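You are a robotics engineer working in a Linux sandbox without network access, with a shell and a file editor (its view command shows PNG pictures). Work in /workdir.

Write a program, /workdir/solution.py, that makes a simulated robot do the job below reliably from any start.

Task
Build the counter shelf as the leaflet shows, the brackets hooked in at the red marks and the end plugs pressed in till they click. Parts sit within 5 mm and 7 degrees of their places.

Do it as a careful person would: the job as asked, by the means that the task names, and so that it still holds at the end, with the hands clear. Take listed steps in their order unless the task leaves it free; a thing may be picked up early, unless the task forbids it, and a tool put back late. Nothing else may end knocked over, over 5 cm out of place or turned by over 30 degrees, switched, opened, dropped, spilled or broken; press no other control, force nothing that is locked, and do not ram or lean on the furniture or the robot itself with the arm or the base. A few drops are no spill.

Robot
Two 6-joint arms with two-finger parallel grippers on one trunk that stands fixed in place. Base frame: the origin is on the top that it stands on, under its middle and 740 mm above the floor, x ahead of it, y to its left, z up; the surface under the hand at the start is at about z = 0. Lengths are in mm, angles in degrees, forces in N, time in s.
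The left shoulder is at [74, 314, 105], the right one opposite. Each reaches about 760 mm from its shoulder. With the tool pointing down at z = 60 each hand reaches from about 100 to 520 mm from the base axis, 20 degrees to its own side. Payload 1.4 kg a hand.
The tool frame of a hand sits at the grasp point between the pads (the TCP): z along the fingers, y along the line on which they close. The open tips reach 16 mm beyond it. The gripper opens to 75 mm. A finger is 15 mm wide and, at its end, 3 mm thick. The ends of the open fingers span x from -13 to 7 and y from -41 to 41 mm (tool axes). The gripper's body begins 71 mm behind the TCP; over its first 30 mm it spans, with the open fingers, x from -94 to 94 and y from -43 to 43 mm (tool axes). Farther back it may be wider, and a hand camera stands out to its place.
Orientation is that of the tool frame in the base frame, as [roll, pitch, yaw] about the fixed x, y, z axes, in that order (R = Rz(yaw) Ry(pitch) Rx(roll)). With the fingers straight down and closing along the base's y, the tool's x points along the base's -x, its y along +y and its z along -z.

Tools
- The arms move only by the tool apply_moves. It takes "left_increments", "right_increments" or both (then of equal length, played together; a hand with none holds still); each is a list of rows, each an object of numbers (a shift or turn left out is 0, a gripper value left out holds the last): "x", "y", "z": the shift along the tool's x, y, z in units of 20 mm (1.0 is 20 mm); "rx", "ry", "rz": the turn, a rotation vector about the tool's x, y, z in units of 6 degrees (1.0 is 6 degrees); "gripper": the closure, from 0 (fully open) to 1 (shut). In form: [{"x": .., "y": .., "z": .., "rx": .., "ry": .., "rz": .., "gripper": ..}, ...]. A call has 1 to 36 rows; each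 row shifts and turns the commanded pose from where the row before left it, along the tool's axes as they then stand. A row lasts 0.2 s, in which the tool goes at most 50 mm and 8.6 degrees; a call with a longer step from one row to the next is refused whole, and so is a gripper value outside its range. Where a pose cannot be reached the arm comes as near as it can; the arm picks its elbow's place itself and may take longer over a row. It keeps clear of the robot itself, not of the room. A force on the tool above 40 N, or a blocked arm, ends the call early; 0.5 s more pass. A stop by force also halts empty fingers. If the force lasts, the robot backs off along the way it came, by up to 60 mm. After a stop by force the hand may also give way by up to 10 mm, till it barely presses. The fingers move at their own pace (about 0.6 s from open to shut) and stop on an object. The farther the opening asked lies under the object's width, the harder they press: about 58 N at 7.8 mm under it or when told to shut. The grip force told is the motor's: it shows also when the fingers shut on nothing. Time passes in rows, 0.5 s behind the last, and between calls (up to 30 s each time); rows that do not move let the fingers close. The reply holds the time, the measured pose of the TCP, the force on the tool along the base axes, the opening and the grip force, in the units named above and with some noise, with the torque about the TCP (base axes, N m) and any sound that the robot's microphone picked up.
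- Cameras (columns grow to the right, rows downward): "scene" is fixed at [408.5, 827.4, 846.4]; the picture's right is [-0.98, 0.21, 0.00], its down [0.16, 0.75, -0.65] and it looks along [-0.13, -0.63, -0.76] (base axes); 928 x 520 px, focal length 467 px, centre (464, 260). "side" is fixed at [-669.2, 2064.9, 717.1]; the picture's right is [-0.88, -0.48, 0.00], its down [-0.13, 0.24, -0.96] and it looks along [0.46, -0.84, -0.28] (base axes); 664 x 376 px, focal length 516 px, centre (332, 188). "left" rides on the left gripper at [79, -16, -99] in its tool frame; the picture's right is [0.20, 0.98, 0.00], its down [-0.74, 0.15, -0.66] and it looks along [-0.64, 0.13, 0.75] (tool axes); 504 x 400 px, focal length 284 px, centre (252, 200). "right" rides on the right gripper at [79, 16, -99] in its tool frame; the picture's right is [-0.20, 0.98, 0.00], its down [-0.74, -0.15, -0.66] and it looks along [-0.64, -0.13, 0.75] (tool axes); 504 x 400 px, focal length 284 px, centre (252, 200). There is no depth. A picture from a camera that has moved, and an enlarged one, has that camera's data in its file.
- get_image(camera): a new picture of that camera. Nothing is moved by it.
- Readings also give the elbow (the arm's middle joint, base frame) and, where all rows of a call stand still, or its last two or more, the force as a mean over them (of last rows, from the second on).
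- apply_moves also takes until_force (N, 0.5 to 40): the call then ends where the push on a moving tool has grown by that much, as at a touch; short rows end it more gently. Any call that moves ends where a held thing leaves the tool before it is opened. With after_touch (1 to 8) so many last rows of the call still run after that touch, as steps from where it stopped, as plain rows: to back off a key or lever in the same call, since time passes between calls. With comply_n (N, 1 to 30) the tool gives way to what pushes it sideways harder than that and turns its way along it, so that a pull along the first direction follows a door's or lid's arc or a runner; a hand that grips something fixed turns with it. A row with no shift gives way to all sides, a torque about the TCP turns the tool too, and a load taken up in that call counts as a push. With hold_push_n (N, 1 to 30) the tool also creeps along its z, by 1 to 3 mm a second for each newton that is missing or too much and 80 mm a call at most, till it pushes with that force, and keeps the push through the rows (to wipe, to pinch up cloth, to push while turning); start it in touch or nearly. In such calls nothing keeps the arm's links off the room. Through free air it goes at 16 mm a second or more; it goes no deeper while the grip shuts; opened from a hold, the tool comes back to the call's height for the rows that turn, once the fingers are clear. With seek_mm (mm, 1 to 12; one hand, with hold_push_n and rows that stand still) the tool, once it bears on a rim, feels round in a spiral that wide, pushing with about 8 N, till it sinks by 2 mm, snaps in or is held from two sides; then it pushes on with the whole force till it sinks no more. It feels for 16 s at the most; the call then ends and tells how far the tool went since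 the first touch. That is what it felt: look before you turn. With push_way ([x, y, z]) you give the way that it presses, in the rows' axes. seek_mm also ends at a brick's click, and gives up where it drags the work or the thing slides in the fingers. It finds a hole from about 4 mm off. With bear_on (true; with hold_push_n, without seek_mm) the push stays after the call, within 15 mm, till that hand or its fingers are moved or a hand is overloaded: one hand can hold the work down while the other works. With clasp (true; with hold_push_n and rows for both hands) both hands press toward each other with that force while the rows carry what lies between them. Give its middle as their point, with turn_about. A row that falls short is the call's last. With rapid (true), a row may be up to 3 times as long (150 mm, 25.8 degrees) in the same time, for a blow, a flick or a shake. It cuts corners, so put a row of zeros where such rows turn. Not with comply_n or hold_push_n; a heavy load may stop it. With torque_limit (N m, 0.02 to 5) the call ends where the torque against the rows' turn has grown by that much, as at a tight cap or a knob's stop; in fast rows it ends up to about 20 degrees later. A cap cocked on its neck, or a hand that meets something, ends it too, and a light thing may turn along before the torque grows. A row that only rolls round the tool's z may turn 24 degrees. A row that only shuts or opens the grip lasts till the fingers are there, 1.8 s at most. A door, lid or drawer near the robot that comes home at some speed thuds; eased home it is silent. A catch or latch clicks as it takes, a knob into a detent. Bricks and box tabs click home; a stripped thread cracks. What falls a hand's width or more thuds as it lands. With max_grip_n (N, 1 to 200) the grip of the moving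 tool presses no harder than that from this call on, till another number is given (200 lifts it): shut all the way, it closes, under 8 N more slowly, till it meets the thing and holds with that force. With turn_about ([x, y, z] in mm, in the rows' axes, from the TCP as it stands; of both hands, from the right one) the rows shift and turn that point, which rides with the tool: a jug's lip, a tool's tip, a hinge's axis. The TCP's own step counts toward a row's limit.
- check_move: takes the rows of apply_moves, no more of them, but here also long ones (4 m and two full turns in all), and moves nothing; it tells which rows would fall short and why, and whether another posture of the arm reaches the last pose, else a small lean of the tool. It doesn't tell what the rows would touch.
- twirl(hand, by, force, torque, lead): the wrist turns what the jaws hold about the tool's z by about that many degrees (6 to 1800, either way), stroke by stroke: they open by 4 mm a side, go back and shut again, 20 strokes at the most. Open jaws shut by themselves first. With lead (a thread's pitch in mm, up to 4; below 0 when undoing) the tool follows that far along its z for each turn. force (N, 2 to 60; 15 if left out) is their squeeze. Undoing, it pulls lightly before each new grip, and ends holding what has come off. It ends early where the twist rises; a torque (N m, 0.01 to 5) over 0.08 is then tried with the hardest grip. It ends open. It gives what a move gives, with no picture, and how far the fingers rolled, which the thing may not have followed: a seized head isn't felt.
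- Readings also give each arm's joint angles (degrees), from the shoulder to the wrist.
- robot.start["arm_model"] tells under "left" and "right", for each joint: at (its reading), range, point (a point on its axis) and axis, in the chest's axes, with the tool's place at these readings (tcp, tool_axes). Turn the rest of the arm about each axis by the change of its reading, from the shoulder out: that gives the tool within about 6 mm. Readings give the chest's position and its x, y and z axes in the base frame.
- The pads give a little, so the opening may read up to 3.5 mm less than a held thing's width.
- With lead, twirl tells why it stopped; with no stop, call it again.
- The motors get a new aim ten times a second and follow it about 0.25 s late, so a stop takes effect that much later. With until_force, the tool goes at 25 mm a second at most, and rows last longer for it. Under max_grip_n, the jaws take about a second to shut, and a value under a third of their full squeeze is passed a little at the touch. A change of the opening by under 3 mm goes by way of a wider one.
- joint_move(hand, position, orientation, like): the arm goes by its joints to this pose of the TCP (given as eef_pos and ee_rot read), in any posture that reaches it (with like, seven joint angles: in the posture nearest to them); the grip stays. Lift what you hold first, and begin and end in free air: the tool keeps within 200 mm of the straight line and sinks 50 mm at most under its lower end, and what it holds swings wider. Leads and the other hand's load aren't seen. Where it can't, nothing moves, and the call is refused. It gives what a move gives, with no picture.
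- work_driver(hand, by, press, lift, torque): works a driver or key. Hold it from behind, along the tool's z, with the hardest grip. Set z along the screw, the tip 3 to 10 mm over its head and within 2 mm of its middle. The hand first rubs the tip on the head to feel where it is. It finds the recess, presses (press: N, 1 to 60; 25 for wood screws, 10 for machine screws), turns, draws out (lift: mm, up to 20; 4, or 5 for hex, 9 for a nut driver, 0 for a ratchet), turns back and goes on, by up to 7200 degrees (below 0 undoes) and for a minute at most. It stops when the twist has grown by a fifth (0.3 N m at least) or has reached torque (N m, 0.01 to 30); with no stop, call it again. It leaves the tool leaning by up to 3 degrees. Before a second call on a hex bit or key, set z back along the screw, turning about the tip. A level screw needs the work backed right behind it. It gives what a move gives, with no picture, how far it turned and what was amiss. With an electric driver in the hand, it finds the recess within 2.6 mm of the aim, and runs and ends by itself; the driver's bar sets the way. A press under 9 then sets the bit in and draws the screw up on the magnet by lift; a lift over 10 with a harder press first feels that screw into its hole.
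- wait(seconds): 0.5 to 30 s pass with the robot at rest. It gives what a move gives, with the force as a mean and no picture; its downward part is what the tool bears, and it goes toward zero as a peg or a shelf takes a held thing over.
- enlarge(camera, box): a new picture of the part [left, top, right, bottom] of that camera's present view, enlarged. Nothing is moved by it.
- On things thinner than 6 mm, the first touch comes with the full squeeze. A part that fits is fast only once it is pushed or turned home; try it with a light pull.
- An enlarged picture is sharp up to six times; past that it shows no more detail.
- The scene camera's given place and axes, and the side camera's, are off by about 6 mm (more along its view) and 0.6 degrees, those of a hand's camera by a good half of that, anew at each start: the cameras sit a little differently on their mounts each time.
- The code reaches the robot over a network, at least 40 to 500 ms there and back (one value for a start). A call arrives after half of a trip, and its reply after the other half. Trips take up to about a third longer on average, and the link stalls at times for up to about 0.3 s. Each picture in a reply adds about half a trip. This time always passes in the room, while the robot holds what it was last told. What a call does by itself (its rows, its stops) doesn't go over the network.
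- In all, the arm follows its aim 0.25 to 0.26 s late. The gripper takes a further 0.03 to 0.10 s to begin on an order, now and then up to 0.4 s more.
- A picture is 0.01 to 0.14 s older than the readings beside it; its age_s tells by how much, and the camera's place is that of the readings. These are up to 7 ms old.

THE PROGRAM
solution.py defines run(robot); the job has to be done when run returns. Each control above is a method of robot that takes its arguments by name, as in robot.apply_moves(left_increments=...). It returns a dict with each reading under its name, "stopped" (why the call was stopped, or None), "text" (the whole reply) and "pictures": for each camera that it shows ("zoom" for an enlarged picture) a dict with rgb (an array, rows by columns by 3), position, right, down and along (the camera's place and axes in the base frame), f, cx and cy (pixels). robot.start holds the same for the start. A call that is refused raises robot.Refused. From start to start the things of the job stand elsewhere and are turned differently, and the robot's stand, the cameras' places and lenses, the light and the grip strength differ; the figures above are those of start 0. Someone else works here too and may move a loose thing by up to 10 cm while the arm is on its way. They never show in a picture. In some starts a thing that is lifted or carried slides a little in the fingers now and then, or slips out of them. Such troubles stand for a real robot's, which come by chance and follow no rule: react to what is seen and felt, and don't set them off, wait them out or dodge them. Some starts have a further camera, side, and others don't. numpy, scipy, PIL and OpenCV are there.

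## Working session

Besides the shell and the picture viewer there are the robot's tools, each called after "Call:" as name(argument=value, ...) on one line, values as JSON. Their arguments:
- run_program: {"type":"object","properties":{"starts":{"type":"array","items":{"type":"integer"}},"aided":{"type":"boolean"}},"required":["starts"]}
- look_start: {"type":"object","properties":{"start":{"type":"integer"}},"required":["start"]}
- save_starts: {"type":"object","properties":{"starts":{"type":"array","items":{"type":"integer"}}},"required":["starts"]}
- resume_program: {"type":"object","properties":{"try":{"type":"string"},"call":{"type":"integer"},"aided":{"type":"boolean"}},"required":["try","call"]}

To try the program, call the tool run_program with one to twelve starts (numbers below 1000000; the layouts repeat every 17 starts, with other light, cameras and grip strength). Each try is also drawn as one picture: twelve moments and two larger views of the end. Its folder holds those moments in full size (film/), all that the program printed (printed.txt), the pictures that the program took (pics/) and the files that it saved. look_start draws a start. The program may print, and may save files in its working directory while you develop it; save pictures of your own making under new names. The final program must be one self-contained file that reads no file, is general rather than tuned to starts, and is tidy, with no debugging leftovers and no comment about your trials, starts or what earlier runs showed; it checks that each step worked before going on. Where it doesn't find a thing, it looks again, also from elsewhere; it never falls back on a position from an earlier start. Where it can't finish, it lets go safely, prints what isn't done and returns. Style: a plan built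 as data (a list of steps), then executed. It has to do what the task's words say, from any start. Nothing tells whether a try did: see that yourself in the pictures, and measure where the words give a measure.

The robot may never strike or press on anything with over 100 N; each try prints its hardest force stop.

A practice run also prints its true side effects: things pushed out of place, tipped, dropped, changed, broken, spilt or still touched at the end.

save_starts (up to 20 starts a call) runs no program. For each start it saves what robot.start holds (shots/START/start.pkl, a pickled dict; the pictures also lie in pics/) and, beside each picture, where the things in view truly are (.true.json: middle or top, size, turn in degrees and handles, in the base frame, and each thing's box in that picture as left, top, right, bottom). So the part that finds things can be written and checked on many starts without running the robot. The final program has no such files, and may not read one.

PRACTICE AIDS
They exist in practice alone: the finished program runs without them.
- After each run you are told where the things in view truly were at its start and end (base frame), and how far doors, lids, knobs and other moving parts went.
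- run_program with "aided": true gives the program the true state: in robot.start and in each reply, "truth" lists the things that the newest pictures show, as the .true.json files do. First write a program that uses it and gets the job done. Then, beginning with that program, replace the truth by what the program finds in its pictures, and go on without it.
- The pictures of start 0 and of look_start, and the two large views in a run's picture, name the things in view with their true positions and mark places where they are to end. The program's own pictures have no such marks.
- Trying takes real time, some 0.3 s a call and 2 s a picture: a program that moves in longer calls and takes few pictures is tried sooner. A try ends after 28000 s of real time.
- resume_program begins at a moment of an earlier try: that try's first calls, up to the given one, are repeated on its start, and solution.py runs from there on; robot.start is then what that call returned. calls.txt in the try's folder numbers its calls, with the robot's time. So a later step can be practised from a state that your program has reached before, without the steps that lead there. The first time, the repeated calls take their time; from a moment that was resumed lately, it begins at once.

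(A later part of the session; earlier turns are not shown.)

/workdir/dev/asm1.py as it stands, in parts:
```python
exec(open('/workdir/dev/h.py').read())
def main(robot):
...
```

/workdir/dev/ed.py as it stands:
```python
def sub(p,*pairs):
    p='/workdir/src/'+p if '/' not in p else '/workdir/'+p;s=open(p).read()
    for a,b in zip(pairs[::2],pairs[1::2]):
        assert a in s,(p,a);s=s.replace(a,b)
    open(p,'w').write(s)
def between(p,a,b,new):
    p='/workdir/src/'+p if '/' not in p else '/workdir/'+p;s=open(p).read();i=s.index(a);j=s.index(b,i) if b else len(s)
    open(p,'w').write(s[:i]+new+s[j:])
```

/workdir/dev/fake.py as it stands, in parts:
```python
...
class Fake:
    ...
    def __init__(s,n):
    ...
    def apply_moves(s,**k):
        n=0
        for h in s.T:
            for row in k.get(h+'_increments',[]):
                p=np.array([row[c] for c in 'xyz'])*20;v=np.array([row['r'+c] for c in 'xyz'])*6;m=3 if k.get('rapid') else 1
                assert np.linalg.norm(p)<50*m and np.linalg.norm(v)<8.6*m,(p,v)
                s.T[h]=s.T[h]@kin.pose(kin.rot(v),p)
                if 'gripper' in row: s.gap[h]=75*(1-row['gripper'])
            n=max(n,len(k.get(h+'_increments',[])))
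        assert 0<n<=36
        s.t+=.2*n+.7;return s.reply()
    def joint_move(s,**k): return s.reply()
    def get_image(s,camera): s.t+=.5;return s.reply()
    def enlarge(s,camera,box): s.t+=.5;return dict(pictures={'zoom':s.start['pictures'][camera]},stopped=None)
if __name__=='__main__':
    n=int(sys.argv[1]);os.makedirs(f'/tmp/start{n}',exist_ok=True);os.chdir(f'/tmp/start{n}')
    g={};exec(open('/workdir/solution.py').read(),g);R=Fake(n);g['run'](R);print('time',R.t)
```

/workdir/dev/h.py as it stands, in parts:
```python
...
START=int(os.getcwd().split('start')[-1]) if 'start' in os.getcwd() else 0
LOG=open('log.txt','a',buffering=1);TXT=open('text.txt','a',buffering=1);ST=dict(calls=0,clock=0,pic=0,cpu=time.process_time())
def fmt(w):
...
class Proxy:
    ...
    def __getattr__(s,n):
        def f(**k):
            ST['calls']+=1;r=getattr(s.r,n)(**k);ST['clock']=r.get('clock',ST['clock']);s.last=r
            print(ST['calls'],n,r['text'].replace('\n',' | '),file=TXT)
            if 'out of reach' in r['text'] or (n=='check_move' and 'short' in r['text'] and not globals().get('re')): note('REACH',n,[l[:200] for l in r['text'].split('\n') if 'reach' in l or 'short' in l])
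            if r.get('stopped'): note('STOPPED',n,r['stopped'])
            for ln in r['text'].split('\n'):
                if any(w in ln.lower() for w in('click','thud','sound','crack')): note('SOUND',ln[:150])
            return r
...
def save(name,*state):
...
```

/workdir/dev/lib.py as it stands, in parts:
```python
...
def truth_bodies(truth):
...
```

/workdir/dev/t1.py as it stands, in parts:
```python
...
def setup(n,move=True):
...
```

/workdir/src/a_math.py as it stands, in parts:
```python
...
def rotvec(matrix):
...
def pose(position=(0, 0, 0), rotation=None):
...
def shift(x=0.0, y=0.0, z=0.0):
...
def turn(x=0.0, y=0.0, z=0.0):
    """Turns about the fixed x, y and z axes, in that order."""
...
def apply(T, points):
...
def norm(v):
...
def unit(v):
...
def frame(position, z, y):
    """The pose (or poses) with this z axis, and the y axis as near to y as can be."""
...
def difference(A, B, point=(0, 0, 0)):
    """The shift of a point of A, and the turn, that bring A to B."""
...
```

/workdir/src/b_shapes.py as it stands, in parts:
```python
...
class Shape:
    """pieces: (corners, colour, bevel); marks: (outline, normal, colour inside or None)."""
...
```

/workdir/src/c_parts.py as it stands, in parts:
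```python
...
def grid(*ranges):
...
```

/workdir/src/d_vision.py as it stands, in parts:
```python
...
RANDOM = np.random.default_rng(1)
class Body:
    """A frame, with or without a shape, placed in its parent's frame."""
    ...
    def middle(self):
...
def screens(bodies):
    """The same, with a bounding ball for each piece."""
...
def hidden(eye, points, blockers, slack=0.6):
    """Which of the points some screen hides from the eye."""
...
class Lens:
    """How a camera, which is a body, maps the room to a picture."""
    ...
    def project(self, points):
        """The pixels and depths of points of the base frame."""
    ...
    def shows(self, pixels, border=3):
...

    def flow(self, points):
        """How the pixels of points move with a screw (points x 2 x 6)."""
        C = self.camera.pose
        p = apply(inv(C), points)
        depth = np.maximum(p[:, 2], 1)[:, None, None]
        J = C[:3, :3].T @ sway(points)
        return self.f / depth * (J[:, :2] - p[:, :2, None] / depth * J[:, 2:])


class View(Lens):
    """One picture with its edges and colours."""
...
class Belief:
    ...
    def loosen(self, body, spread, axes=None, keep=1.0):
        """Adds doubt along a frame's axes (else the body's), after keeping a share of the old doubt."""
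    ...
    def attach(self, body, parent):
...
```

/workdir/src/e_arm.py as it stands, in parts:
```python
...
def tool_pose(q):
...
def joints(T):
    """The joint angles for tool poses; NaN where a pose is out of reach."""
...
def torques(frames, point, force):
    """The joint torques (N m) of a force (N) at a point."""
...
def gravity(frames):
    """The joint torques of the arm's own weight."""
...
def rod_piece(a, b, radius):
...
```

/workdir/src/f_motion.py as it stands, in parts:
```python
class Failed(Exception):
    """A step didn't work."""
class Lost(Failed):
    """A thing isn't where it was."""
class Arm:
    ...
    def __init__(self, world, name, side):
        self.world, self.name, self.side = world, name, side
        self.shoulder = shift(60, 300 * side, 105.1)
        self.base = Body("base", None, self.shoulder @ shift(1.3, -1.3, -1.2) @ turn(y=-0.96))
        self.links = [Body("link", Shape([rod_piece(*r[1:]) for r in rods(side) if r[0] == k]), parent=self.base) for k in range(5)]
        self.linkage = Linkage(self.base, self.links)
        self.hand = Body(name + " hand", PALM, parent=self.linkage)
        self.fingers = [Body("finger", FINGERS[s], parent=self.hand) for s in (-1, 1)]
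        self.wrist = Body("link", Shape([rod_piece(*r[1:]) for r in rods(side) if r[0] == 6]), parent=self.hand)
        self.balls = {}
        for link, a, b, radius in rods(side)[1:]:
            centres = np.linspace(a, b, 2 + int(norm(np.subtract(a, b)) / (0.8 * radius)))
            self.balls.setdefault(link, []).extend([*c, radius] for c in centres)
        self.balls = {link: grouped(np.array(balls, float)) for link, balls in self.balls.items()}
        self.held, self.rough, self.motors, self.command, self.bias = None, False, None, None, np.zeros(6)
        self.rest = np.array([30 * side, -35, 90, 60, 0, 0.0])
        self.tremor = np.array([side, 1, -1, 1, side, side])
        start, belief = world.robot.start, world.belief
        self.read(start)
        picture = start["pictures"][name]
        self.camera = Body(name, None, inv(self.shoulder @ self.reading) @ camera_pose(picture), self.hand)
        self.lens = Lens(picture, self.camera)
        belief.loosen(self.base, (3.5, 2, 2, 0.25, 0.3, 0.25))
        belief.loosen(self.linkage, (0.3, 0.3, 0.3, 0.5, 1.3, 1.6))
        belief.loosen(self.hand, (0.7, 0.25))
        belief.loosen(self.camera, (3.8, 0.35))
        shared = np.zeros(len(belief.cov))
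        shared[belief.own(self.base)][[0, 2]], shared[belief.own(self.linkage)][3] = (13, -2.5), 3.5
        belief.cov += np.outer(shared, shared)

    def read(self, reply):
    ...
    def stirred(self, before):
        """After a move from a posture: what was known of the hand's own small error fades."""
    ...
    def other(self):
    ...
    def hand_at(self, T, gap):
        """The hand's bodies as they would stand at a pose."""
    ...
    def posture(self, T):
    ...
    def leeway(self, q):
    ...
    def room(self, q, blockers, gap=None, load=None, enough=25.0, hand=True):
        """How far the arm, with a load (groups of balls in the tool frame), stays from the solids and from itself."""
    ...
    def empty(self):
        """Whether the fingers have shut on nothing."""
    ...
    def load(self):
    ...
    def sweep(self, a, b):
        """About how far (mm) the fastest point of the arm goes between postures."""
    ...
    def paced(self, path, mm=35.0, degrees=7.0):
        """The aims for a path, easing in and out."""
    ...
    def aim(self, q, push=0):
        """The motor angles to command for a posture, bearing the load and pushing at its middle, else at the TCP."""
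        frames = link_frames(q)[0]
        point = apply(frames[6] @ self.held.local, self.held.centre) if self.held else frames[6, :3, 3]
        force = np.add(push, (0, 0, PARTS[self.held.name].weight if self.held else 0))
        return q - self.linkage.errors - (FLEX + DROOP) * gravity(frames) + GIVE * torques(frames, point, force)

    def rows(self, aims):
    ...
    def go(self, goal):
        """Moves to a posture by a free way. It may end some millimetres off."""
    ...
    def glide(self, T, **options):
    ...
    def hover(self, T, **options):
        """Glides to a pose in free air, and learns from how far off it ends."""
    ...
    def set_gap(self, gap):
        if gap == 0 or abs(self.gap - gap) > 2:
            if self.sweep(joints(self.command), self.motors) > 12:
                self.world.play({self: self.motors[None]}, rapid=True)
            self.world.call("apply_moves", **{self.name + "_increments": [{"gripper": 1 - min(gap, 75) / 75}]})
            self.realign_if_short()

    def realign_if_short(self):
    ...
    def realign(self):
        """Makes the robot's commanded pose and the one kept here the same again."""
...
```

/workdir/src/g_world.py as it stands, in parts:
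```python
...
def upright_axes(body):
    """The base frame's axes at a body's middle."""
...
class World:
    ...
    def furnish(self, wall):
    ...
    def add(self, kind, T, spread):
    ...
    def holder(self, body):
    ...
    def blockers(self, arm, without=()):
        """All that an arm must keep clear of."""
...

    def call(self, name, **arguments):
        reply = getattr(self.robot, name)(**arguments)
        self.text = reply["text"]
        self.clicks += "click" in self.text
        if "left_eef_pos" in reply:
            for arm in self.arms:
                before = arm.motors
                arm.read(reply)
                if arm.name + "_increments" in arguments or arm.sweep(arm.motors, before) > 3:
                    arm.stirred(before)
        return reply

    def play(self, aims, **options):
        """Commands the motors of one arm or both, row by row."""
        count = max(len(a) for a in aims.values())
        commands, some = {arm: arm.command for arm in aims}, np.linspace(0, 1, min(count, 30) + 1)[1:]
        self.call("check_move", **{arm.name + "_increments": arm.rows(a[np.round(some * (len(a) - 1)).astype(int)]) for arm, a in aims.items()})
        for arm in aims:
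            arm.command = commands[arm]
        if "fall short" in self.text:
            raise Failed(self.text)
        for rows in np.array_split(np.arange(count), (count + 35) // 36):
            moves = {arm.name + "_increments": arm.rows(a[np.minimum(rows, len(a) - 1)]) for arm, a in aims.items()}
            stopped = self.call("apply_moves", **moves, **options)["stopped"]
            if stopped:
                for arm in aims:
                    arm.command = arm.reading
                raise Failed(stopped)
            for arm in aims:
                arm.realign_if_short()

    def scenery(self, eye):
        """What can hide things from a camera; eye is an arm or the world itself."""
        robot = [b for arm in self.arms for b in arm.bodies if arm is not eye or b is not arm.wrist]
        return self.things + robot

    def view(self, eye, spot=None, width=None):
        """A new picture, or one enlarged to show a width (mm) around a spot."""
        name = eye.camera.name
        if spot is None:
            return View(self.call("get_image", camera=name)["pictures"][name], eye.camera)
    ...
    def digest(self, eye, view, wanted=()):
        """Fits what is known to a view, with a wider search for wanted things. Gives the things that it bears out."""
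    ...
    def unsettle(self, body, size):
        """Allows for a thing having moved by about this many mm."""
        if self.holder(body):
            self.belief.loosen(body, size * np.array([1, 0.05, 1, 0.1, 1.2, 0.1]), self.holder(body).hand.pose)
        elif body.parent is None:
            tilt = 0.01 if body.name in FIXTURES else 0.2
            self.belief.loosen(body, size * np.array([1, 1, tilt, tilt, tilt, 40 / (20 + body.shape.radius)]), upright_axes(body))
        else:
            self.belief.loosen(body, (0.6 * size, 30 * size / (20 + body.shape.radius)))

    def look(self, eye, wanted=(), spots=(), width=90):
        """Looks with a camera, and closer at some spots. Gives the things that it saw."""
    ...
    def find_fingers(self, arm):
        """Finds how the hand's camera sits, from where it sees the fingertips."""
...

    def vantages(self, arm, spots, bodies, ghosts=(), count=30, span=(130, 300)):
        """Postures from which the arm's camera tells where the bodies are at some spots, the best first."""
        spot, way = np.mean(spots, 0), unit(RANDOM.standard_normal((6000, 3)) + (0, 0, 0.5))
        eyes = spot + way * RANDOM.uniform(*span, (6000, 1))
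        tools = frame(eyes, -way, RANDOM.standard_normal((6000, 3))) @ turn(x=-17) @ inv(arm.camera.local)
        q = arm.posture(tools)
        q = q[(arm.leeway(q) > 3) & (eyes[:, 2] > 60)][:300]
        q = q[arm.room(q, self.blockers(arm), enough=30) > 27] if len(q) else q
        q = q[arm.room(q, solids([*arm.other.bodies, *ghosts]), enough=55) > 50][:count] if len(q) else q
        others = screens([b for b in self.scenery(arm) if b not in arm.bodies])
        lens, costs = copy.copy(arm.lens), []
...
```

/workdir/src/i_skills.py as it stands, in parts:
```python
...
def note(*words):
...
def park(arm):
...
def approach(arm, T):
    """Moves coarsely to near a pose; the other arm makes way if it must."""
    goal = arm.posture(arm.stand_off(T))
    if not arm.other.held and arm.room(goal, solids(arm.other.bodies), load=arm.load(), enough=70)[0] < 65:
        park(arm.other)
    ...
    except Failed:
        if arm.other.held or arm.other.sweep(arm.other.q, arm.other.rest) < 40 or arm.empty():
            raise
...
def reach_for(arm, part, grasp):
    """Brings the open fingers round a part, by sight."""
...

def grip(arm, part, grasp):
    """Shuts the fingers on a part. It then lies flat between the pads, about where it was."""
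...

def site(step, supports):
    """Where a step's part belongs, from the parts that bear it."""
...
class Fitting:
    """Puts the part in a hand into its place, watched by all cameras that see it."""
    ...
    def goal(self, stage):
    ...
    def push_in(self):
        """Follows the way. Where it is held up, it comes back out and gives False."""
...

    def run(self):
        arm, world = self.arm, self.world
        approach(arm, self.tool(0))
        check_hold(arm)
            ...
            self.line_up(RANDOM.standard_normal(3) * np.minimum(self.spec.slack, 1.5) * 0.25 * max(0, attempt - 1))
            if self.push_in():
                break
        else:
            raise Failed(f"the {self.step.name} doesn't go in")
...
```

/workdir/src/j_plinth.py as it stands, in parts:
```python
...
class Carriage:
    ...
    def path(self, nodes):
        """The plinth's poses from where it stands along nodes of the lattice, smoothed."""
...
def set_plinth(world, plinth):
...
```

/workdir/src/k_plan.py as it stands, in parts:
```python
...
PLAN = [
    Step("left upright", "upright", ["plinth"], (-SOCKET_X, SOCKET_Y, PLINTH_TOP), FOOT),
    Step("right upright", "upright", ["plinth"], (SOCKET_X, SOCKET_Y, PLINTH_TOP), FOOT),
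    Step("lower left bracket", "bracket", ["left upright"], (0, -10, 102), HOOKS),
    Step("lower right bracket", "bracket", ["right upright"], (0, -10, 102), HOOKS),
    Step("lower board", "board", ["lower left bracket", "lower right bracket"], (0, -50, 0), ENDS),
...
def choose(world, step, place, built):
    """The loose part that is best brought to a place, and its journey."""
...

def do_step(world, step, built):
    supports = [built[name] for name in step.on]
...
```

```bash
cd /workdir; export OMP_NUM_THREADS=1; python3 tab.py | grep "==" | cut -c1-220; cat > dev/t15.py <<'E'
exec(open('/workdir/dev/t1.py').read().split("if __name__")[0])
W,b=setup(7,False);arm=W.arms[0]
R=np.random.default_rng(0)
q=R.uniform((-60,-75,28,30,-60,-110),(60,40,140,82,60,110),(60000,6))
T=arm.base.pose@tool_pose(q);ok=(T[:,2,3]>170)&(T[:,0,3]<380)&np.isfinite(joints(tool_pose(q))[:,1])&(T[:,2,2]<-.5);q=q[ok];T=T[ok]
pts=grid(range(150,601,30),range(-20,700,30),10)
lens=copy.copy(arm.lens);hand=arm.hand_at(np.eye(4),75);scr=screens(hand[:1]+hand[2:])
res=[]
for qq,t in zip(q[:6000],T):
    lens.camera=Body('c',None,t@arm.camera.local);px,d=lens.project(pts);v=lens.shows(px)&(d>20)
    v&=~hidden(arm.camera.local[:3,3],apply(inv(t),pts),scr)
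    res.append(v.mean())
res=np.array(res)
for k in np.argsort(-res)[:12]: print(round(res[k],2),q[k].round(),(T[k]@arm.camera.local)[:3,3].round(),T[k][:3,3].round(),T[k][:3,2])
for qq in [(0,-35,70,82,0,0),(0,-30,75,82,0,0),(0,-20,70,82,0,0),(0,-40,85,82,0,0),(0,-25,90,82,0,0),(0,-15,75,82,0,0),(0,-40,100,82,0,0)]:
    t=arm.base.pose@tool_pose(np.array(qq,float));C=t@arm.camera.local
    lens.camera=Body('c',None,C);px,d=lens.project(pts);v=lens.shows(px)&(d>20);v&=~hidden(arm.camera.local[:3,3],apply(inv(t),pts),scr)
    m=v&(abs(pts[:,1]-310)<20);print(qq,v.mean().round(2),C[:3,3].round(),t[:3,3].round(),pts[m,0].min() if m.any() else 0,pts[m,0].max() if m.any() else 0,joints(tool_pose(np.array(qq,float))))
E
cd dev; python3 t15.py
```

```text
== 0 ['scene', 'right', 'left', 'side'] [408.5 827.4 846.4] [-0.1328 -0.6321 -0.7634] 466.8 (520, 928, 3) [222.2, 504.3, 119.5] [399.2, -292.8, 126.6]
== 1 ['scene', 'right', 'left', 'side'] [-50.8 662.4 912.6] [ 0.3751 -0.4871 -0.7887] 602.8 (520, 928, 3) [398.9, 293.0, 118.9] [399.1, -292.3, 122.8]
== 2 ['scene', 'right', 'left', 'side'] [-121.1  718.4  884.7] [ 0.3971 -0.5226 -0.7545] 587.4 (520, 928, 3) [399.7, 292.1, 118.0] [399.6, -292.6, 124.3]
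== 3 ['scene', 'right', 'left', 'side'] [-227.7 -608.2  768.8] [ 0.5467  0.4793 -0.6866] 686.5 (520, 928, 3) [399.6, 291.4, 114.8] [400.6, -292.8, 122.2]
== 4 ['scene', 'right', 'left', 'side'] [441.4 917.7 809.5] [-0.111  -0.6869 -0.7183] 469.6 (520, 928, 3) [238.9, 491.4, 109.5] [400.1, -292.7, 122.2]
== 5 ['scene', 'right', 'left', 'side'] [ -114.4 -1101.6  1387.6] [ 0.2606  0.639  -0.7238] 714.3 (520, 928, 3) [398.8, 293.0, 116.0] [399.8, -292.7, 122.9]
== 6 ['scene', 'right', 'left', 'side'] [-489.8  906.1  908.2] [ 0.5829 -0.5693 -0.5798] 714.3 (520, 928, 3) [399.3, 291.9, 116.4] [399.8, -292.4, 122.8]
== 7 ['scene', 'right', 'left', 'side'] [-76.2 563.6 899.8] [ 0.3857 -0.443  -0.8093] 578.0 (520, 928, 3) [398.2, 292.0, 117.9] [399.3, -292.3, 122.6]
== 8 ['scene', 'right', 'left', 'side'] [-160.4 -814.6 1058.8] [ 0.3861  0.5942 -0.7056] 714.3 (520, 928, 3) [291.9, 432.4, 114.6] [399.9, -293.8, 122.2]
== 9 ['scene', 'right', 'left', 'side'] [-221.7 -961.8  919. ] [ 0.4219  0.6902 -0.5879] 714.3 (520, 928, 3) [255.0, 477.6, 114.7] [399.9, -293.9, 122.8]
== 11 ['scene', 'right', 'left', 'side'] [ -95.1  544.  1011.1] [ 0.3622 -0.4398 -0.8218] 511.7 (520, 928, 3) [400.3, 292.6, 115.9] [399.2, -292.7, 123.0]
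== 12 ['scene', 'right', 'left', 'side'] [ 407.4 1002.1 1140.5] [-0.0919 -0.6389 -0.7638] 683.4 (520, 928, 3) [264.0, 467.4, 117.1] [400.8, -293.0, 124.7]
== 13 ['scene', 'right', 'left', 'side'] [-248.7 -659.3  772.6] [ 0.5244  0.4884 -0.6974] 669.9 (520, 928, 3) [400.3, 292.2, 124.2] [399.4, -291.5, 125.2]
== 14 ['scene', 'right', 'left', 'side'] [-25.8 487.9 986.9] [ 0.3111 -0.376  -0.8728] 543.6 (520, 928, 3) [398.6, 291.5, 116.2] [399.6, -292.1, 122.2]
== 15 ['scene', 'right', 'left', 'side'] [-349.9  571.3  818.4] [ 0.5572 -0.4971 -0.6652] 587.5 (520, 928, 3) [400.0, 293.0, 116.3] [164.2, -545.0, 120.7]
== 16 ['scene', 'right', 'left', 'side'] [-244.8 -617.1 1248.5] [ 0.399   0.3505 -0.8473] 714.3 (520, 928, 3) [399.8, 292.3, 125.2] [398.5, -292.6, 124.6]
0.74 [  60.  -10.  101.   79.  -50. -103.] [299. 468. 402.] [320. 443. 279.] [ 0.73 -0.28 -0.62]
0.67 [-50. -31. 117.  79.  29. -95.] [133. 102. 230.] [215. 184. 178.] [ 0.53  0.15 -0.83]
0.67 [-49. -35. 119.  78.  27. -74.] [ 97. 135. 224.] [200. 193. 178.] [ 0.55  0.07 -0.83]
0.66 [-26. -35. 115.  81.  18. -30.] [ 91. 228. 238.] [200. 265. 186.] [ 0.43  0.15 -0.89]
0.65 [-56. -28. 113.  76.  27. -73.] [ 94. 108. 230.] [205. 153. 186.] [ 0.55  0.02 -0.83]
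0.64 [-14. -33. 114.  77.  -5. -52.] [129. 165. 279.] [214. 209. 195.] [ 0.34 -0.18 -0.92]
0.63 [ -52.  -24.  108.   71.   23. -101.] [153.  42. 284.] [238. 108. 216.] [ 0.56 -0.07 -0.83]
0.63 [ -8. -42. 117.  80.   9.  25.] [ 81. 342. 251.] [194. 324. 194.] [ 0.45  0.1  -0.89]
0.63 [-35. -31. 103.  75.  10. -92.] [163.  93. 338.] [242. 153. 258.] [ 0.55 -0.16 -0.82]
0.62 [ 59.   9. 108.  69. -59. -91.] [329. 511. 305.] [353. 462. 190.] [ 0.71 -0.5  -0.5 ]
0.62 [-25. -30. 114.  74.   8. -34.] [116. 191. 246.] [224. 218. 184.] [ 0.41 -0.04 -0.91]
0.62 [ -31.  -36.   99.   70.    6. -108.] [178. 107. 423.] [256. 154. 334.] [ 0.7  -0.28 -0.65]
(0, -35, 70, 82, 0, 0) 0.0 [ 87. 283. 383.] [210. 299. 410.] 0 0 [ 0. nan nan nan  0.  0.]
(0, -30, 75, 82, 0, 0) 0.01 [115. 283. 367.] [241. 299. 371.] 0 0 [ 0. nan nan nan  0.  0.]
(0, -20, 70, 82, 0, 0) 0.02 [159. 283. 372.] [285. 299. 366.] 0 0 [  0. -20.  70.  82.   0.   0.]
(0, -40, 85, 82, 0, 0) 0.05 [ 78. 283. 340.] [204. 299. 344.] 0 0 [ 0. nan nan nan  0.  0.]
(0, -25, 90, 82, 0, 0) 0.44 [137. 283. 318.] [257. 299. 279.] 420.0 600.0 [  0. -25.  90.  82.   0.   0.]
(0, -15, 75, 82, 0, 0) 0.2 [182. 283. 349.] [305. 299. 321.] 540.0 600.0 [  0. -15.  75.  82.   0.   0.]
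(0, -40, 100, 82, 0, 0) 0.5 [ 81. 283. 295.] [204. 299. 267.] 390.0 600.0 [ 0. nan nan nan  0.  0.]
```

```bash
cd /workdir; export OMP_NUM_THREADS=1; cat > /tmp/e.py <<'E'
exec(open('/workdir/dev/ed.py').read())
between('i_skills.py','def grip(','def site(','''def shut_on(arm, part, grasp):
    if grasp.rough:
        arm.set_gap(grasp.width + 8)
        arm.glide(shift(z=-2) @ part.pose @ grasp.pose, push=(0, 0, -1), strength=2, fade=6)
    arm.set_gap(0)
    note("gap", arm.gap, grasp.width)
    if not -4 - 3 * grasp.rough < arm.gap - grasp.width < 2.5 + 8 * grasp.rough:
        arm.set_gap(grasp.width + SPARE)
        let_go(arm)
        raise Lost(part)


def grip(arm, part, grasp):
    """Takes hold of a part. It then lies flat between the pads, about where it was."""
    belief = arm.world.belief
    shut_on(arm, part, grasp)
    off = inv(part.pose @ grasp.pose) @ arm.hand.pose
    belief.attach(part, arm.hand)
    part.local = inv(grasp.pose @ shift(off[0, 3], 0, off[2, 3]) @ turn(y=rotvec(off)[1]))
    belief.loosen(part, (3, 2, 3, 6, 4, 5) if grasp.rough else (1.5, 0.2, 1.5, 0.3, 1.5, 0.3), arm.hand.pose, keep=0)
    arm.held, arm.rough = part, bool(grasp.rough)


def let_go(arm):
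    arm.held = None
    if arm.shut:
        arm.set_gap(arm.gap + SPARE)
    note("back", arm.glide(arm.hand.pose @ shift(z=-BACK), pace=4, strength=2, fade=4))


def check_hold(arm):
    """Sees how the part lies in the fingers now."""
    if arm.empty():
        raise Lost(arm.held)
    arm.world.unsettle(arm.held, 3)
    before = arm.held.local
    arm.world.look(arm, [arm.held])
    note("slid", difference(inv(before), inv(arm.held.local)))


def pick(arm, part, grasp):
    reach_for(arm, part, grasp)
    grip(arm, part, grasp)
    note("lift", arm.glide(shift(z=LIFT) @ arm.hand.pose, pace=4, strength=2.2, fade=4))
    check_hold(arm)


def put_down(arm, T):
    part, belief = arm.held, arm.world.belief
    approach(arm, shift(z=15) @ T @ inv(part.local))
    check_hold(arm)
    arm.hover(shift(z=10) @ T @ inv(part.local))
    note("down", arm.glide(shift(z=-2) @ T @ inv(part.local), push=(0, 0, -1), pace=2))
    belief.attach(part, None)
    part.pose = shift(*part.pose[:2, 3] - T[:2, 3]) @ T
    belief.loosen(part, (3, 3, 0.5, 0.5, 0.5, 3), upright_axes(part), keep=0)
    let_go(arm)
    arm.world.look(arm, [part])


def hand_over(leg, part):
    taker, giver = leg.arm, leg.arm.other
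    approach(giver, leg.at @ inv(part.local))
    check_hold(giver)
    note("offer", giver.hover(leg.at @ inv(part.local), pace=5, fade=6))
    reach_for(taker, part, leg.grasp)
    grip(taker, part, leg.grasp)
    giver.held = None
    taker.world.play({arm: arm.aim(arm.q)[None] for arm in (taker, giver)}, rapid=True)
    let_go(giver)
    check_hold(taker)
    park(giver)


def take(leg, part):
    """Does one leg of a journey. Gives whether the part then lies in the hand as planned."""
    note("leg", leg.arm.name, leg.grasp.pose[:3, 3], leg.grasp.pose[:3, 2], leg.grasp.pose[:3, 0], leg.grasp.width, leg.grasp.firmness)
    if leg.rests:
        put_down(leg.arm.world.holder(part), leg.at)
    if leg.at is not None and not leg.rests:
        hand_over(leg, part)
    elif not leg.arm.held:
        pick(leg.arm, part, leg.grasp)
    off = difference(inv(part.local), leg.grasp.pose)
    return norm(off[:3]) < 5 and norm(off[3:]) < 4


''')
sub('i_skills.py','''    def run(self):
        arm, world = self.arm, self.world
''','''    def press(self):
        """Presses straight down, ever harder, till there is a click."""
        arm, up = self.arm, self.goal(None)[:3, 2]
        q, wrong = arm.q, np.zeros(3)
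        for force in range(5, 34, 4):
            if self.world.clicks > self.clicks:
                break
            push = -force * up - wrong
            self.world.play({arm: np.linspace(joints(arm.command), arm.aim(q, push) + arm.bias, 5)[1:]}, rapid=True)
            wrong += 0.5 * (-arm.force + (arm.force @ up) * up)
            note("press", force, arm.force, difference(self.part.pose, self.goal(None)))
        self.world.play({arm: np.linspace(joints(arm.command), arm.aim(q), 8)[1:]}, rapid=True)
        return self.world.clicks > self.clicks

    def run(self):
        arm, world = self.arm, self.world
''','''            if self.push_in():
                break
''','''            self.clicks = world.clicks
            if self.push_in() and (self.step.kind != "plug" or self.press()):
                break
''')
sub('f_motion.py','''        self.held, self.rough, self.motors, self.command, self.bias = None, False, None, None, np.zeros(6)
''','''        self.held, self.rough, self.shut = None, False, False
        self.motors, self.command, self.bias = None, None, np.zeros(6)
''','''        if gap == 0 or abs(self.gap - gap) > 2:
''','''        if gap == 0 or self.shut or abs(self.gap - gap) > 2:
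            self.shut = gap == 0
''','''        force = np.add(push, (0, 0, PARTS[self.held.name].weight if self.held else 0))
        return q - self.linkage.errors - (FLEX + DROOP) * gravity(frames) + GIVE * torques(frames, point, force)
''','''        bearing = torques(frames, point, (0, 0, PARTS[self.held.name].weight if self.held else 0))
        pushing = torques(frames, point, np.broadcast_to(push, 3))
        return q - self.linkage.errors - (FLEX + DROOP) * gravity(frames) + GIVE * bearing + (GIVE + FLEX) * pushing
''')
sub('g_world.py','''        if self.holder(body):
            self.belief.loosen(body, size * np.array([1, 0.05, 1, 0.1, 1.2, 0.1]), self.holder(body).hand.pose)
''','''        arm = self.holder(body)
        if arm:
            self.belief.loosen(body, size * np.array([1, 0.5, 1, 1.2, 1.2, 1.2] if arm.rough else [1, 0.05, 1, 0.1, 1.2, 0.1]), arm.hand.pose)
''','''    def vantages(''','''    def lookout(self, arm, points, worth):
        """A posture from which the arm's camera sees most of some points, and how well it sees each (0 to 1)."""
        eyes = points[RANDOM.choice(len(points), 5000, p=worth / worth.sum())]
        ways = unit(RANDOM.standard_normal((5000, 3)) * (1, 1, 0) + (0, 0, 1.8))
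        eyes = eyes + ways * RANDOM.uniform(230, 480, (5000, 1))
        q = arm.posture(frame(eyes, -ways, RANDOM.standard_normal((5000, 3))) @ turn(x=-17) @ inv(arm.camera.local))
        q = q[arm.leeway(q) > 3][:200]
        q = q[arm.room(q, self.blockers(arm), enough=45) > 42][:60] if len(q) else q
        if not len(q):
            raise Failed(f"the {arm.name} arm can't look there")
        others = screens([b for b in self.scenery(arm) if b not in arm.bodies])
        lens, sights = copy.copy(arm.lens), []
        for T in arm.base.pose @ tool_pose(q):
            lens.camera = Body("camera", None, T @ arm.camera.local)
            hand = arm.hand_at(T, arm.gap)
            sights.append(lens.sight(points, [np.vstack(pair) for pair in zip(others, screens(hand[:1] + hand[2:]))]))
        best = (np.array(sights) @ worth / (1 + arm.sweep(q, arm.q) / 6000)).argmax()
        return q[best], sights[best]

    def vantages(''')
sub('d_vision.py','''    def flow(self, points):''','''    def sight(self, points, blockers):
        """How well the points show, from 0 to 1: best from near and from above."""
        eye, (pixels, depth) = self.camera.pose[:3, 3], self.project(points)
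        shown = self.shows(pixels, 12) & ~hidden(eye, points, blockers)
        return shown * np.minimum(1, self.f / depth / 0.8) * unit(eye - points)[:, 2]

    def flow(self, points):''')
between('k_plan.py','def do_step(',None,'''def recover(world):
    """Brings empty hands out of the way."""
    for arm in world.arms:
        if arm.held and arm.empty():
            world.belief.attach(arm.held, None)
            arm.held = None
        with contextlib.suppress(Failed):
            if arm.shut and not arm.held:
                let_go(arm)
        with contextlib.suppress(Failed):
            if not arm.held:
                park(arm)


def do_step(world, step, built):
    supports = [built[name] for name in step.on]
    part, legs, place = choose(world, step, site(step, supports), built)
    if all(take(leg, part) for leg in legs):
        Fitting(legs[-1].arm, step, supports, place).run()
        built[step.name] = part
        for arm in (legs[-1].arm.other, legs[-1].arm):
            park(arm)
''')
E
python3 /tmp/e.py; cat > solution.py <<'E'
exec(open('/workdir/dev/h.py').read())
def grab(W,eye,view,tag):
    SURV.append(dict(tag=tag,eye=eye.camera.name,rgb=view.rgb.astype(np.uint8),f=view.f,c=view.centre+.5,C=view.camera.pose,q=[(a.q,a.gap,a.base.pose) for a in W.arms]))
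SURV=[]
def main(robot):
    W=World(robot)
    W.room=Body('room',Shape([(box((-100,900),1200,(0,105)),GREY,0),(box((420,900),1200,(0,105)),GREY,0),(box((450,900),(-260,400),(0,270)),GREY,0),(box((570,900),1200,(0,900)),GREY,0)][1:]+[(box((190,900),1200,(0,105)),GREY,0),rod_piece((0,0,80),(-130,0,500),30)]))
    for a in W.arms:
        T=a.hand.pose.copy();T[2,3]=165;W.play({a:a.paced([a.q,a.posture(T)])})
        note('fingers',W.find_fingers(a),a.camera.local[:3,3])
        grab(W,a,W.view(a),'first')
        a.go(a.rest);a.realign()
    grab(W,W,W.view(W),'first')
    for a in W.arms:
        pts=grid(range(180,561,40),a.side*np.arange(0,601,40),20)
        worth=np.ones(len(pts))
        for k in range(2):
            q,s=W.lookout(a,pts,worth);worth=worth*(1-s)**2+1e-3;a.go(q);note('lookout',q,s.mean(),worth.mean());grab(W,a,W.view(a),'over')
        a.go(a.rest)
    add_truth(W,robot)
    for a in W.arms: W.look(W)
    for a in W.arms:
        tray=[b for b in W.things if b.name==a.name+' tray'][0]
        for dx in(-120,100):
            spot=tray.middle*(1,1,0)+(dx,0,20);v=W.view(W,spot,420);W.digest(W,v);grab(W,W,v,'zoom')
        pts=grid(range(-330,250,35),range(-220,221,35),0)+tray.middle*(1,1,0)+(0,0,22);worth=np.ones(len(pts))
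        for k in range(3):
            q,s=W.lookout(a,pts,worth);worth=worth*(1-s)**2+1e-3;a.go(q);note('lookout',q,s.mean(),worth.mean());v=W.view(a);W.digest(a,v);grab(W,a,v,'part')
        a.go(a.rest)
    pickle.dump((SURV,[(b.name,b.pose) for b in W.things]),open('survey.pkl','wb'));SURV.clear()
    built={'plinth':[b for b in W.things if b.name=='plinth'][0]}
    save('p',W,built)
    try: set_plinth(W,built['plinth'])
    except Failed: note(traceback.format_exc());recover(W)
    steps(W,built,robot,PLAN)
E
cat >> dev/h.py <<'E'
def add_truth(W,robot):
    for b in truth_bodies(json.load(open(f'/workdir/shots/truth{START%17}.json'))): W.add(b.name,b.pose,(1.5,1.5,.5,.3,.3,.6) if b.name in FIXTURES else (2,2,.7,1,1,1.5))
    c=np.mean([b.middle for b in W.things if 'tray' in b.name],0);W.furnish(c[0]+250)
    if not any(b.name=='leaflet' for b in W.things): W.add('leaflet',shift(c[0]+130,c[1])@turn(z=-90),(1,1))
def steps(W,built,robot,plan):
    for step in plan:
        if any(n not in built for n in step.on) or step.name in built: continue
        save(PLAN.index(step),W,built)
        for attempt in range(4):
            note('=====',step.name,attempt)
            try: do_step(W,step,built)
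            except Failed as e:
                note('FAILED',repr(e),[f.name for f in traceback.extract_tb(e.__traceback__)][1:]);recover(W)
                if isinstance(e,Lost):
                    part=e.args[0];r=robot.get_image(camera='scene');tb=[b for b in truth_bodies(r.get('truth',[])) if b.name==part.name and all(norm(b.middle-o.middle)>12 for o in W.things if o is not part and o.name==part.name)]
                    note('LOST',part.name,part.middle,[b.middle.round() for b in tb])
                    if tb and not W.holder(part): part.pose=min(tb,key=lambda b:norm(b.middle-part.middle)).pose;W.belief.loosen(part,(3,3),keep=0)
            if step.name in built: break
        if any(a.held for a in W.arms): note('GIVE UP');break
E
python3 - <<'E'
exec(open('/workdir/dev/ed.py').read())
sub('dev/h.py',"            if r.get('stopped'):","            if 'truth' in r: print(ST['calls'],json.dumps([(t['name'],t.get('centre'),t.get('yaw'),t.get('tilt')) for t in r['truth']]),file=TRU)\n            if r.get('stopped'):","ST=dict(","TRU=open('truth.txt','a',buffering=1);ST=dict(")
E
cd dev; timeout 250 python3 fake.py 7; grep -v "  mv\|  pic" /tmp/start7/log.txt | tail -40 | cut -c1-200
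```

```text
time 0
    0 c1 Traceback (most recent call last):
  File "<string>", line 69, in run
  File "<string>", line 9, in main
  File "<string>", line 47, in play
  File "/workdir/src/g_world.py", line 55, in play
    self.call("check_move", **{arm.name + "_increments": arm.rows(a[np.round(some * (len(a) - 1)).astype(int)]) for arm, a in aims.items()})
    ~~~~~~~~~^^^^^^^^^^^^^^^^^^^^^^^^^^^^^^^^^^^^^^^^^^^^^^^^^^^^^^^^^^^^^^^^^^^^^^^^^^^^^^^^^^^^^^^^^^^^^^^^^^^^^^^^^^^^^^^^^^^^^^^^^^^^^^^
  File "/workdir/src/g_world.py", line 40, in call
    reply = getattr(self.robot, name)(**arguments)
  File "<string>", line 22, in f
AttributeError: 'Fake' object has no attribute 'check_move'

    0 c1 END cpu 0.61
```

```bash
cd /workdir; export OMP_NUM_THREADS=1; python3 - <<'E'
exec(open('/workdir/dev/ed.py').read())
sub('dev/fake.py',"    def joint_move(","    def check_move(s,**k): return dict(text='',stopped=None)\n    def joint_move(","return dict(pictures={'zoom':s.start['pictures'][camera]},stopped=None)","return dict(pictures={'zoom':s.start['pictures'][camera]},stopped=None,text='')",
"s.gap[h]=75*(1-row['gripper'])","s.gap[h]=75*(1-row['gripper']) if row['gripper']<1 else s.w",
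"R=Fake(n);g['run'](R)","""R=Fake(n);P=g['prog']
    P.World.digest=lambda s,e,v,wanted=(),**k:list(wanted);P.World.find_fingers=lambda s,a:True;P.Fitting.miss=lambda s,k:np.zeros(3);P.Fitting.press=(lambda f:lambda s:f(s) or True)(P.Fitting.press)
    def so(arm,part,grasp,f=P.shut_on): R.w=float(grasp.width);f(arm,part,grasp)
    P.shut_on=so;P.View.__init__=lambda s,p,c:(P.Lens.__init__(s,p,c),setattr(s,'rgb',np.zeros((2,2,3))))[0]
    if os.path.exists('log.txt'): open('log.txt','w')
    g['run'](R)""")
E
cd dev; timeout 500 python3 fake.py 13; grep -v "  mv\|  pic\| miss\| pre\| at \|slid\|back\|stage\|gap" /tmp/start13/log.txt | tail -70 | cut -c1-200
```

```text
time 92.30000000000001
    2 c2 fingers True [79.4 -15.5 -99.3]
   11 c10 fingers True [79.3 17.2 -99.5]
   26 c19 lookout [73.2 -7.5 113.3 82.4 -41.2 -104.8] 0.49 0.39
   30 c22 lookout [59.1 -43.3 122.9 72.9 -47.7 -81.0] 0.44 0.20
   40 c27 lookout [-27.0 -35.6 115.5 80.5 42.6 97.4] 0.48 0.44
   44 c30 lookout [-65.0 -3.0 94.7 68.1 35.0 93.5] 0.35 0.16
   57 c39 lookout [67.8 -20.6 103.1 76.0 -47.7 -107.8] 0.34 0.56
   60 c42 lookout [110.0 -39.4 128.5 81.0 -12.1 -98.5] 0.15 0.41
   65 c45 lookout [57.9 28.6 79.0 81.9 -37.5 -54.2] 0.15 0.40
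   78 c52 lookout [40.3 -32.6 123.3 72.6 -49.2 -112.3] 0.29 0.66
   80 c55 lookout [30.1 -10.9 118.1 71.6 -58.3 -109.8] 0.30 0.52
   88 c58 lookout [46.6 -3.5 101.5 77.8 -21.4 108.8] 0.14 0.42
   92 c61 CHECKPOINT p cpu 1.46
   92 c61 plinth [232.0 -39.0 0.0 112.0] goal [314.0 0.0 0.0 -90.0]
   92 c61 carry to [176.0 108.0] 165.00 z 30.00 (120.0, [0.0, 0.0, -1.0], 30.7) (-120.0, [0.0, -0.5, -0.9], 37.0)
  File "<string>", line 69, in run
  File "<string>", line 33, in main
  File "/workdir/src/j_plinth.py", line 149, in set_plinth
    carriage.carry(path, holds)
    ~~~~~~~~~~~~~~^^^^^^^^^^^^^
  File "/workdir/src/j_plinth.py", line 120, in carry
    reach_for(arm, plinth, grasp)
    ~~~~~~~~~^^^^^^^^^^^^^^^^^^^^
  File "/workdir/src/i_skills.py", line 32, in reach_for
    ~~~~~~~~~~~^^^^^^^^^^^^^^^^^^^^^
    ~~~~~~~~~~~~~~~^^^^^^^^^^^^^^^^^^^^^^^^^^^^^^^^^^^^^^^^^^^^^^^^^^^^^^^^^^^^^^^^^^^^^^^^^^^^^^^^^^^^
  File "/workdir/src/g_world.py", line 40, in call
    reply = getattr(self.robot, name)(**arguments)
  File "<string>", line 22, in f
  File "/workdir/dev/fake.py", line 17, in apply_moves
    p=np.array([row[c] for c in 'xyz'])*20;v=np.array([row['r'+c] for c in 'xyz'])*6;m=3 if k.get('rapid') else 1
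                ~~~^^^
KeyError: 'x'

   92 c62 END cpu 6.63
```

```bash
cd /workdir; export OMP_NUM_THREADS=1; sed -i "s/row\[c\] for c/row.get(c,0) for c/; s/row\['r'+c\] for c/row.get('r'+c,0) for c/" dev/fake.py
cd dev; timeout 500 python3 fake.py 13; grep -v "  mv\|  pic\| miss\| pre\| at \|slid\|back\|stage\|gap\|lookout\|lift\|final\|first" /tmp/start13/log.txt | tail -90 | cut -c1-170
```

```text
time 136.60000000000002
    2 c2 fingers True [79.4 -15.5 -99.3]
   11 c10 fingers True [79.3 17.2 -99.5]
   92 c61 CHECKPOINT p cpu 1.34
   92 c61 plinth [232.0 -39.0 0.0 112.0] goal [314.0 0.0 0.0 -90.0]
   92 c61 carry to [176.0 108.0] 165.00 z 30.00 (120.0, [0.0, 0.0, -1.0], 30.7) (-120.0, [0.0, -0.5, -0.9], 37.0)
  File "<string>", line 69, in run
  File "<string>", line 33, in main
  File "/workdir/src/j_plinth.py", line 149, in set_plinth
    carriage.carry(path, holds)
    ~~~~~~~~~~~~~~^^^^^^^^^^^^^
  File "/workdir/src/j_plinth.py", line 125, in carry
    world.play({arm: arm.led([arm.aim(q, share) for q in arm.posture(path[:-3] @ grasp.pose)]) for arm, grasp in holds.items()})
    ~~~~~~~~~~^^^^^^^^^^^^^^^^^^^^^^^^^^^^^^^^^^^^^^^^^^^^^^^^^^^^^^^^^^^^^^^^^^^^^^^^^^^^^^^^^^^^^^^^^^^^^^^^^^^^^^^^^^^^^^^^^^
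  File "<string>", line 47, in play
  File "/workdir/src/g_world.py", line 62, in play
    stopped = self.call("apply_moves", **moves, **options)["stopped"]
              ~~~~~~~~~^^^^^^^^^^^^^^^^^^^^^^^^^^^^^^^^^^^
  File "/workdir/src/g_world.py", line 40, in call
    reply = getattr(self.robot, name)(**arguments)
  File "<string>", line 22, in f
  File "/workdir/dev/fake.py", line 18, in apply_moves
    assert np.linalg.norm(p)<50*m and np.linalg.norm(v)<8.6*m,(p,v)
           ^^^^^^^^^^^^^^^^^^^^^^^^^^^^^^^^^^^^^^^^^^^^^^^^^^
AssertionError: (array([ 401.06, -261.07, -167.08]), array([61.54, 50.64, 82.65]))

  137 c89 END cpu 6.77
```

```bash
cd /workdir; export OMP_NUM_THREADS=1; python3 - <<'E'
exec(open('/workdir/dev/ed.py').read())
sub('i_skills.py','if not arm.other.held and arm.room','if not arm.other.shut and arm.room','if arm.other.held or arm.other.sweep(arm.other.q, arm.other.rest) < 40 or arm.empty():','if arm.other.shut or arm.other.sweep(arm.other.q, arm.other.rest) < 40:')
sub('j_plinth.py','''            reach_for(arm, plinth, grasp)
        for arm, grasp in holds.items():
''','''            reach_for(arm, plinth, grasp)
''')
between('g_world.py','    def call(self','    def scenery(','''    def call(self, name, **arguments):
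        try:
            reply = getattr(self.robot, name)(**arguments)
        except self.robot.Refused as refusal:
            raise Failed(f"{name} was refused: {refusal}") from refusal
        self.text = reply["text"]
        self.clicks += "click" in self.text
        if "left_eef_pos" in reply:
            for arm in self.arms:
                before = arm.motors
                arm.read(reply)
                if arm.name + "_increments" in arguments or arm.sweep(arm.motors, before) > 3:
                    arm.stirred(before)
        return reply

    def send(self, name, aims, **options):
        """A call with rows that command motor angles."""
        if not all(np.isfinite(a).all() for a in aims.values()):
            raise Failed("out of reach")
        commands = {arm: arm.command for arm in aims}
        rows = {arm.name + "_increments": arm.rows(a) for arm, a in aims.items()}
        try:
            return self.call(name, **rows, **options)
        except Failed:
            name = None
            raise
        finally:
            for arm in aims if name != "apply_moves" else ():
                arm.command = commands[arm]

    def play(self, aims, **options):
        """Commands the motors of one arm or both, row by row."""
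        count = max(len(a) for a in aims.values())
        shares = np.linspace(0, 1, min(count, 30) + 1)[1:]
        self.send("check_move", {arm: a[np.round(shares * (len(a) - 1)).astype(int)] for arm, a in aims.items()})
        if "fall short" in self.text:
            raise Failed(self.text)
        for rows in np.array_split(np.arange(count), (count + 35) // 36):
            stopped = self.send("apply_moves", {arm: a[np.minimum(rows, len(a) - 1)] for arm, a in aims.items()}, **options)["stopped"]
            if stopped:
                for arm in aims:
                    arm.command = arm.reading
                raise Failed(stopped)
            for arm in aims:
                arm.realign_if_short()

''')
E
cd dev; timeout 500 python3 fake.py 13; grep -v "  mv\|  pic\| miss\| pre\| at \|slid\|back\|stage\|gap\|lookout\|lift\|final\|first" /tmp/start13/log.txt | tail -90 | cut -c1-170
```

```text
time 1499.7000000000016
    2 c2 fingers True [79.4 -15.5 -99.3]
   11 c10 fingers True [79.3 17.2 -99.5]
   92 c61 CHECKPOINT p cpu 1.36
   92 c61 plinth [232.0 -39.0 0.0 112.0] goal [314.0 0.0 0.0 -90.0]
   92 c61 carry to [176.0 108.0] 165.00 z 30.00 (120.0, [0.0, 0.0, -1.0], 30.7) (-120.0, [0.0, -0.5, -0.9], 37.0)
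  173 c104 plinth [175.5 108.2 0.0 165.5] goal [314.0 0.0 0.0 -90.0]
  173 c104 carry to [218.0 60.0] -165.00 z 30.00 (119.0, [0.2, 0.0, -1.0], 30.7) (-120.0, [0.0, -0.5, -0.9], 37.0)
  251 c145 plinth [217.3 59.9 0.0 -164.8] goal [314.0 0.0 0.0 -90.0]
  251 c145 carry to [314.0 0.0] -90.00 z 30.00 (-120.0, [0.0, 0.5, -0.9], 37.0) (120.0, [0.0, 0.0, -1.0], 30.7)
  342 c188 plinth [313.0 -0.3 0.0 -90.0] goal [314.0 0.0 0.0 -90.0]
  342 c188 CHECKPOINT 0 cpu 9.41
  342 c188 ===== left upright 0
  342 c188 [387.0 232.0 28.0] 13.08 ['left']
  342 c188 leg left [0.0 -6.0 180.0] [0.0 1.0 0.0] [0.0 0.0 -1.0] 26.20 0.76
  447 c258 CHECKPOINT 1 cpu 10.22
  447 c258 ===== right upright 0
  447 c258 [381.0 -290.0 28.0] 13.05 ['right']
  447 c258 leg right [0.0 -5.9 101.0] [0.0 1.0 -0.2] [0.0 -0.2 -1.0] 26.20 0.81
  532 c314 CHECKPOINT 2 cpu 10.87
  532 c314 ===== lower left bracket 0
  532 c314 [318.0 283.0 35.0] 13.58 ['left']
  532 c314 leg left [0.0 -69.0 -7.8] [0.0 0.5 -0.9] [0.0 -0.9 -0.5] 13.60 0.96
  617 c379 CHECKPOINT 3 cpu 12.57
  617 c379 ===== lower right bracket 0
  617 c379 [313.0 -343.0 35.0] 13.41 ['right']
  617 c379 leg right [0.0 -88.1 -7.4] [0.0 0.3 -0.9] [0.0 -0.9 -0.3] 13.60 0.93
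  686 c433 CHECKPOINT 4 cpu 13.23
  686 c433 ===== lower board 0
  686 c433 [383.0 391.0 56.0] 11.53 ['left', 'right']
  686 c433 [381.0 -450.0 56.0] 10.85 ['right', 'left']
  686 c433 leg left [80.2 -37.0 4.6] [-0.9 0.5 0.0] [0.5 0.9 0.0] 9.20 0.60
  705 c446 leg right [-74.0 -39.9 4.6] [-0.2 1.0 0.0] [-1.0 -0.2 0.0] 9.20 0.65
  714 c451 offer [3.9 -4.8 -24.9 3.9 3.3 0.0]
  803 c513 CHECKPOINT 5 cpu 17.48
  803 c513 ===== lower rail 0
  803 c513 [405.0 335.0 24.0] 12.98 ['left']
  803 c513 [229.0 -377.0 23.0] 12.85 ['right']
  803 c513 leg left [-43.0 0.0 20.2] [0.5 0.0 -0.9] [-0.9 0.0 -0.5] 12 0.73
  881 c579 CHECKPOINT 6 cpu 19.18
  881 c579 ===== upper left bracket 0
  881 c579 [473.0 287.0 35.0] 13.45 ['left']
  881 c579 leg left [0.0 -49.9 -8.4] [0.0 0.6 -0.8] [0.0 -0.8 -0.6] 13.60 0.98
  960 c638 CHECKPOINT 7 cpu 20.11
  960 c638 ===== upper right bracket 0
  960 c638 [468.0 -343.0 35.0] 13.40 ['right']
  960 c638 leg right [0.0 -49.9 -8.4] [0.0 0.6 -0.8] [0.0 -0.8 -0.6] 13.60 0.98
 1025 c691 CHECKPOINT 8 cpu 20.76
 1025 c691 ===== upper board 0
 1025 c691 [381.0 -450.0 56.0] 11.78 ['right', 'left']
 1025 c691 leg right [-80.2 -37.0 4.6] [0.9 0.5 0.0] [-0.5 0.9 0.0] 9.20 0.60
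 1045 c704 leg left [74.0 -29.9 4.6] [0.2 1.0 0.0] [1.0 -0.2 0.0] 9.20 0.67
 1057 c710 offer [0.6 4.3 -14.4 -3.6 0.0 0.3]
 1149 c778 CHECKPOINT 9 cpu 23.57
 1149 c778 ===== upper rail 0
 1149 c778 [229.0 -377.0 23.0] 11.72 ['right', 'left']
 1149 c778 leg right [59.0 0.0 17.9] [0.2 0.0 -1.0] [1.0 0.0 0.2] 12 0.93
 1169 c791 leg left [-65.9 0.0 16.0] [1.0 0.0 -0.2] [-0.2 0.0 -1.0] 12 0.91
 1178 c796 offer [0.7 0.5 -6.0 -1.5 0.5 0.1]
 1272 c873 CHECKPOINT 10 cpu 26.67
 1272 c873 ===== left plug 0
 1272 c873 [144.0 246.0 12.0] 12.62 ['right', 'left']
 1272 c873 [204.0 -517.0 12.0] 12.63 ['right', 'left']
 1272 c873 leg right [-1.6 0.0 14.8] [0.3 0.0 -1.0] [-1.0 0.0 -0.3] 19.80 0.80
 1291 c886 leg left [0.0 1.6 18.9] [0.0 -0.8 -0.6] [0.0 0.6 -0.8] 25.80 0.47
 1311 c894 down [2.2 -0.3 0.6 0.1 -0.3 -0.1]
 1404 c968 CHECKPOINT 11 cpu 30.27
 1404 c968 ===== right plug 0
 1404 c968 [144.0 246.0 12.0] 12.73 ['right']
 1404 c968 leg right [0.0 -1.6 15.9] [0.0 0.8 -0.6] [0.0 -0.6 -0.8] 25.80 0.62
 1500 c1044 END cpu 31.35
```

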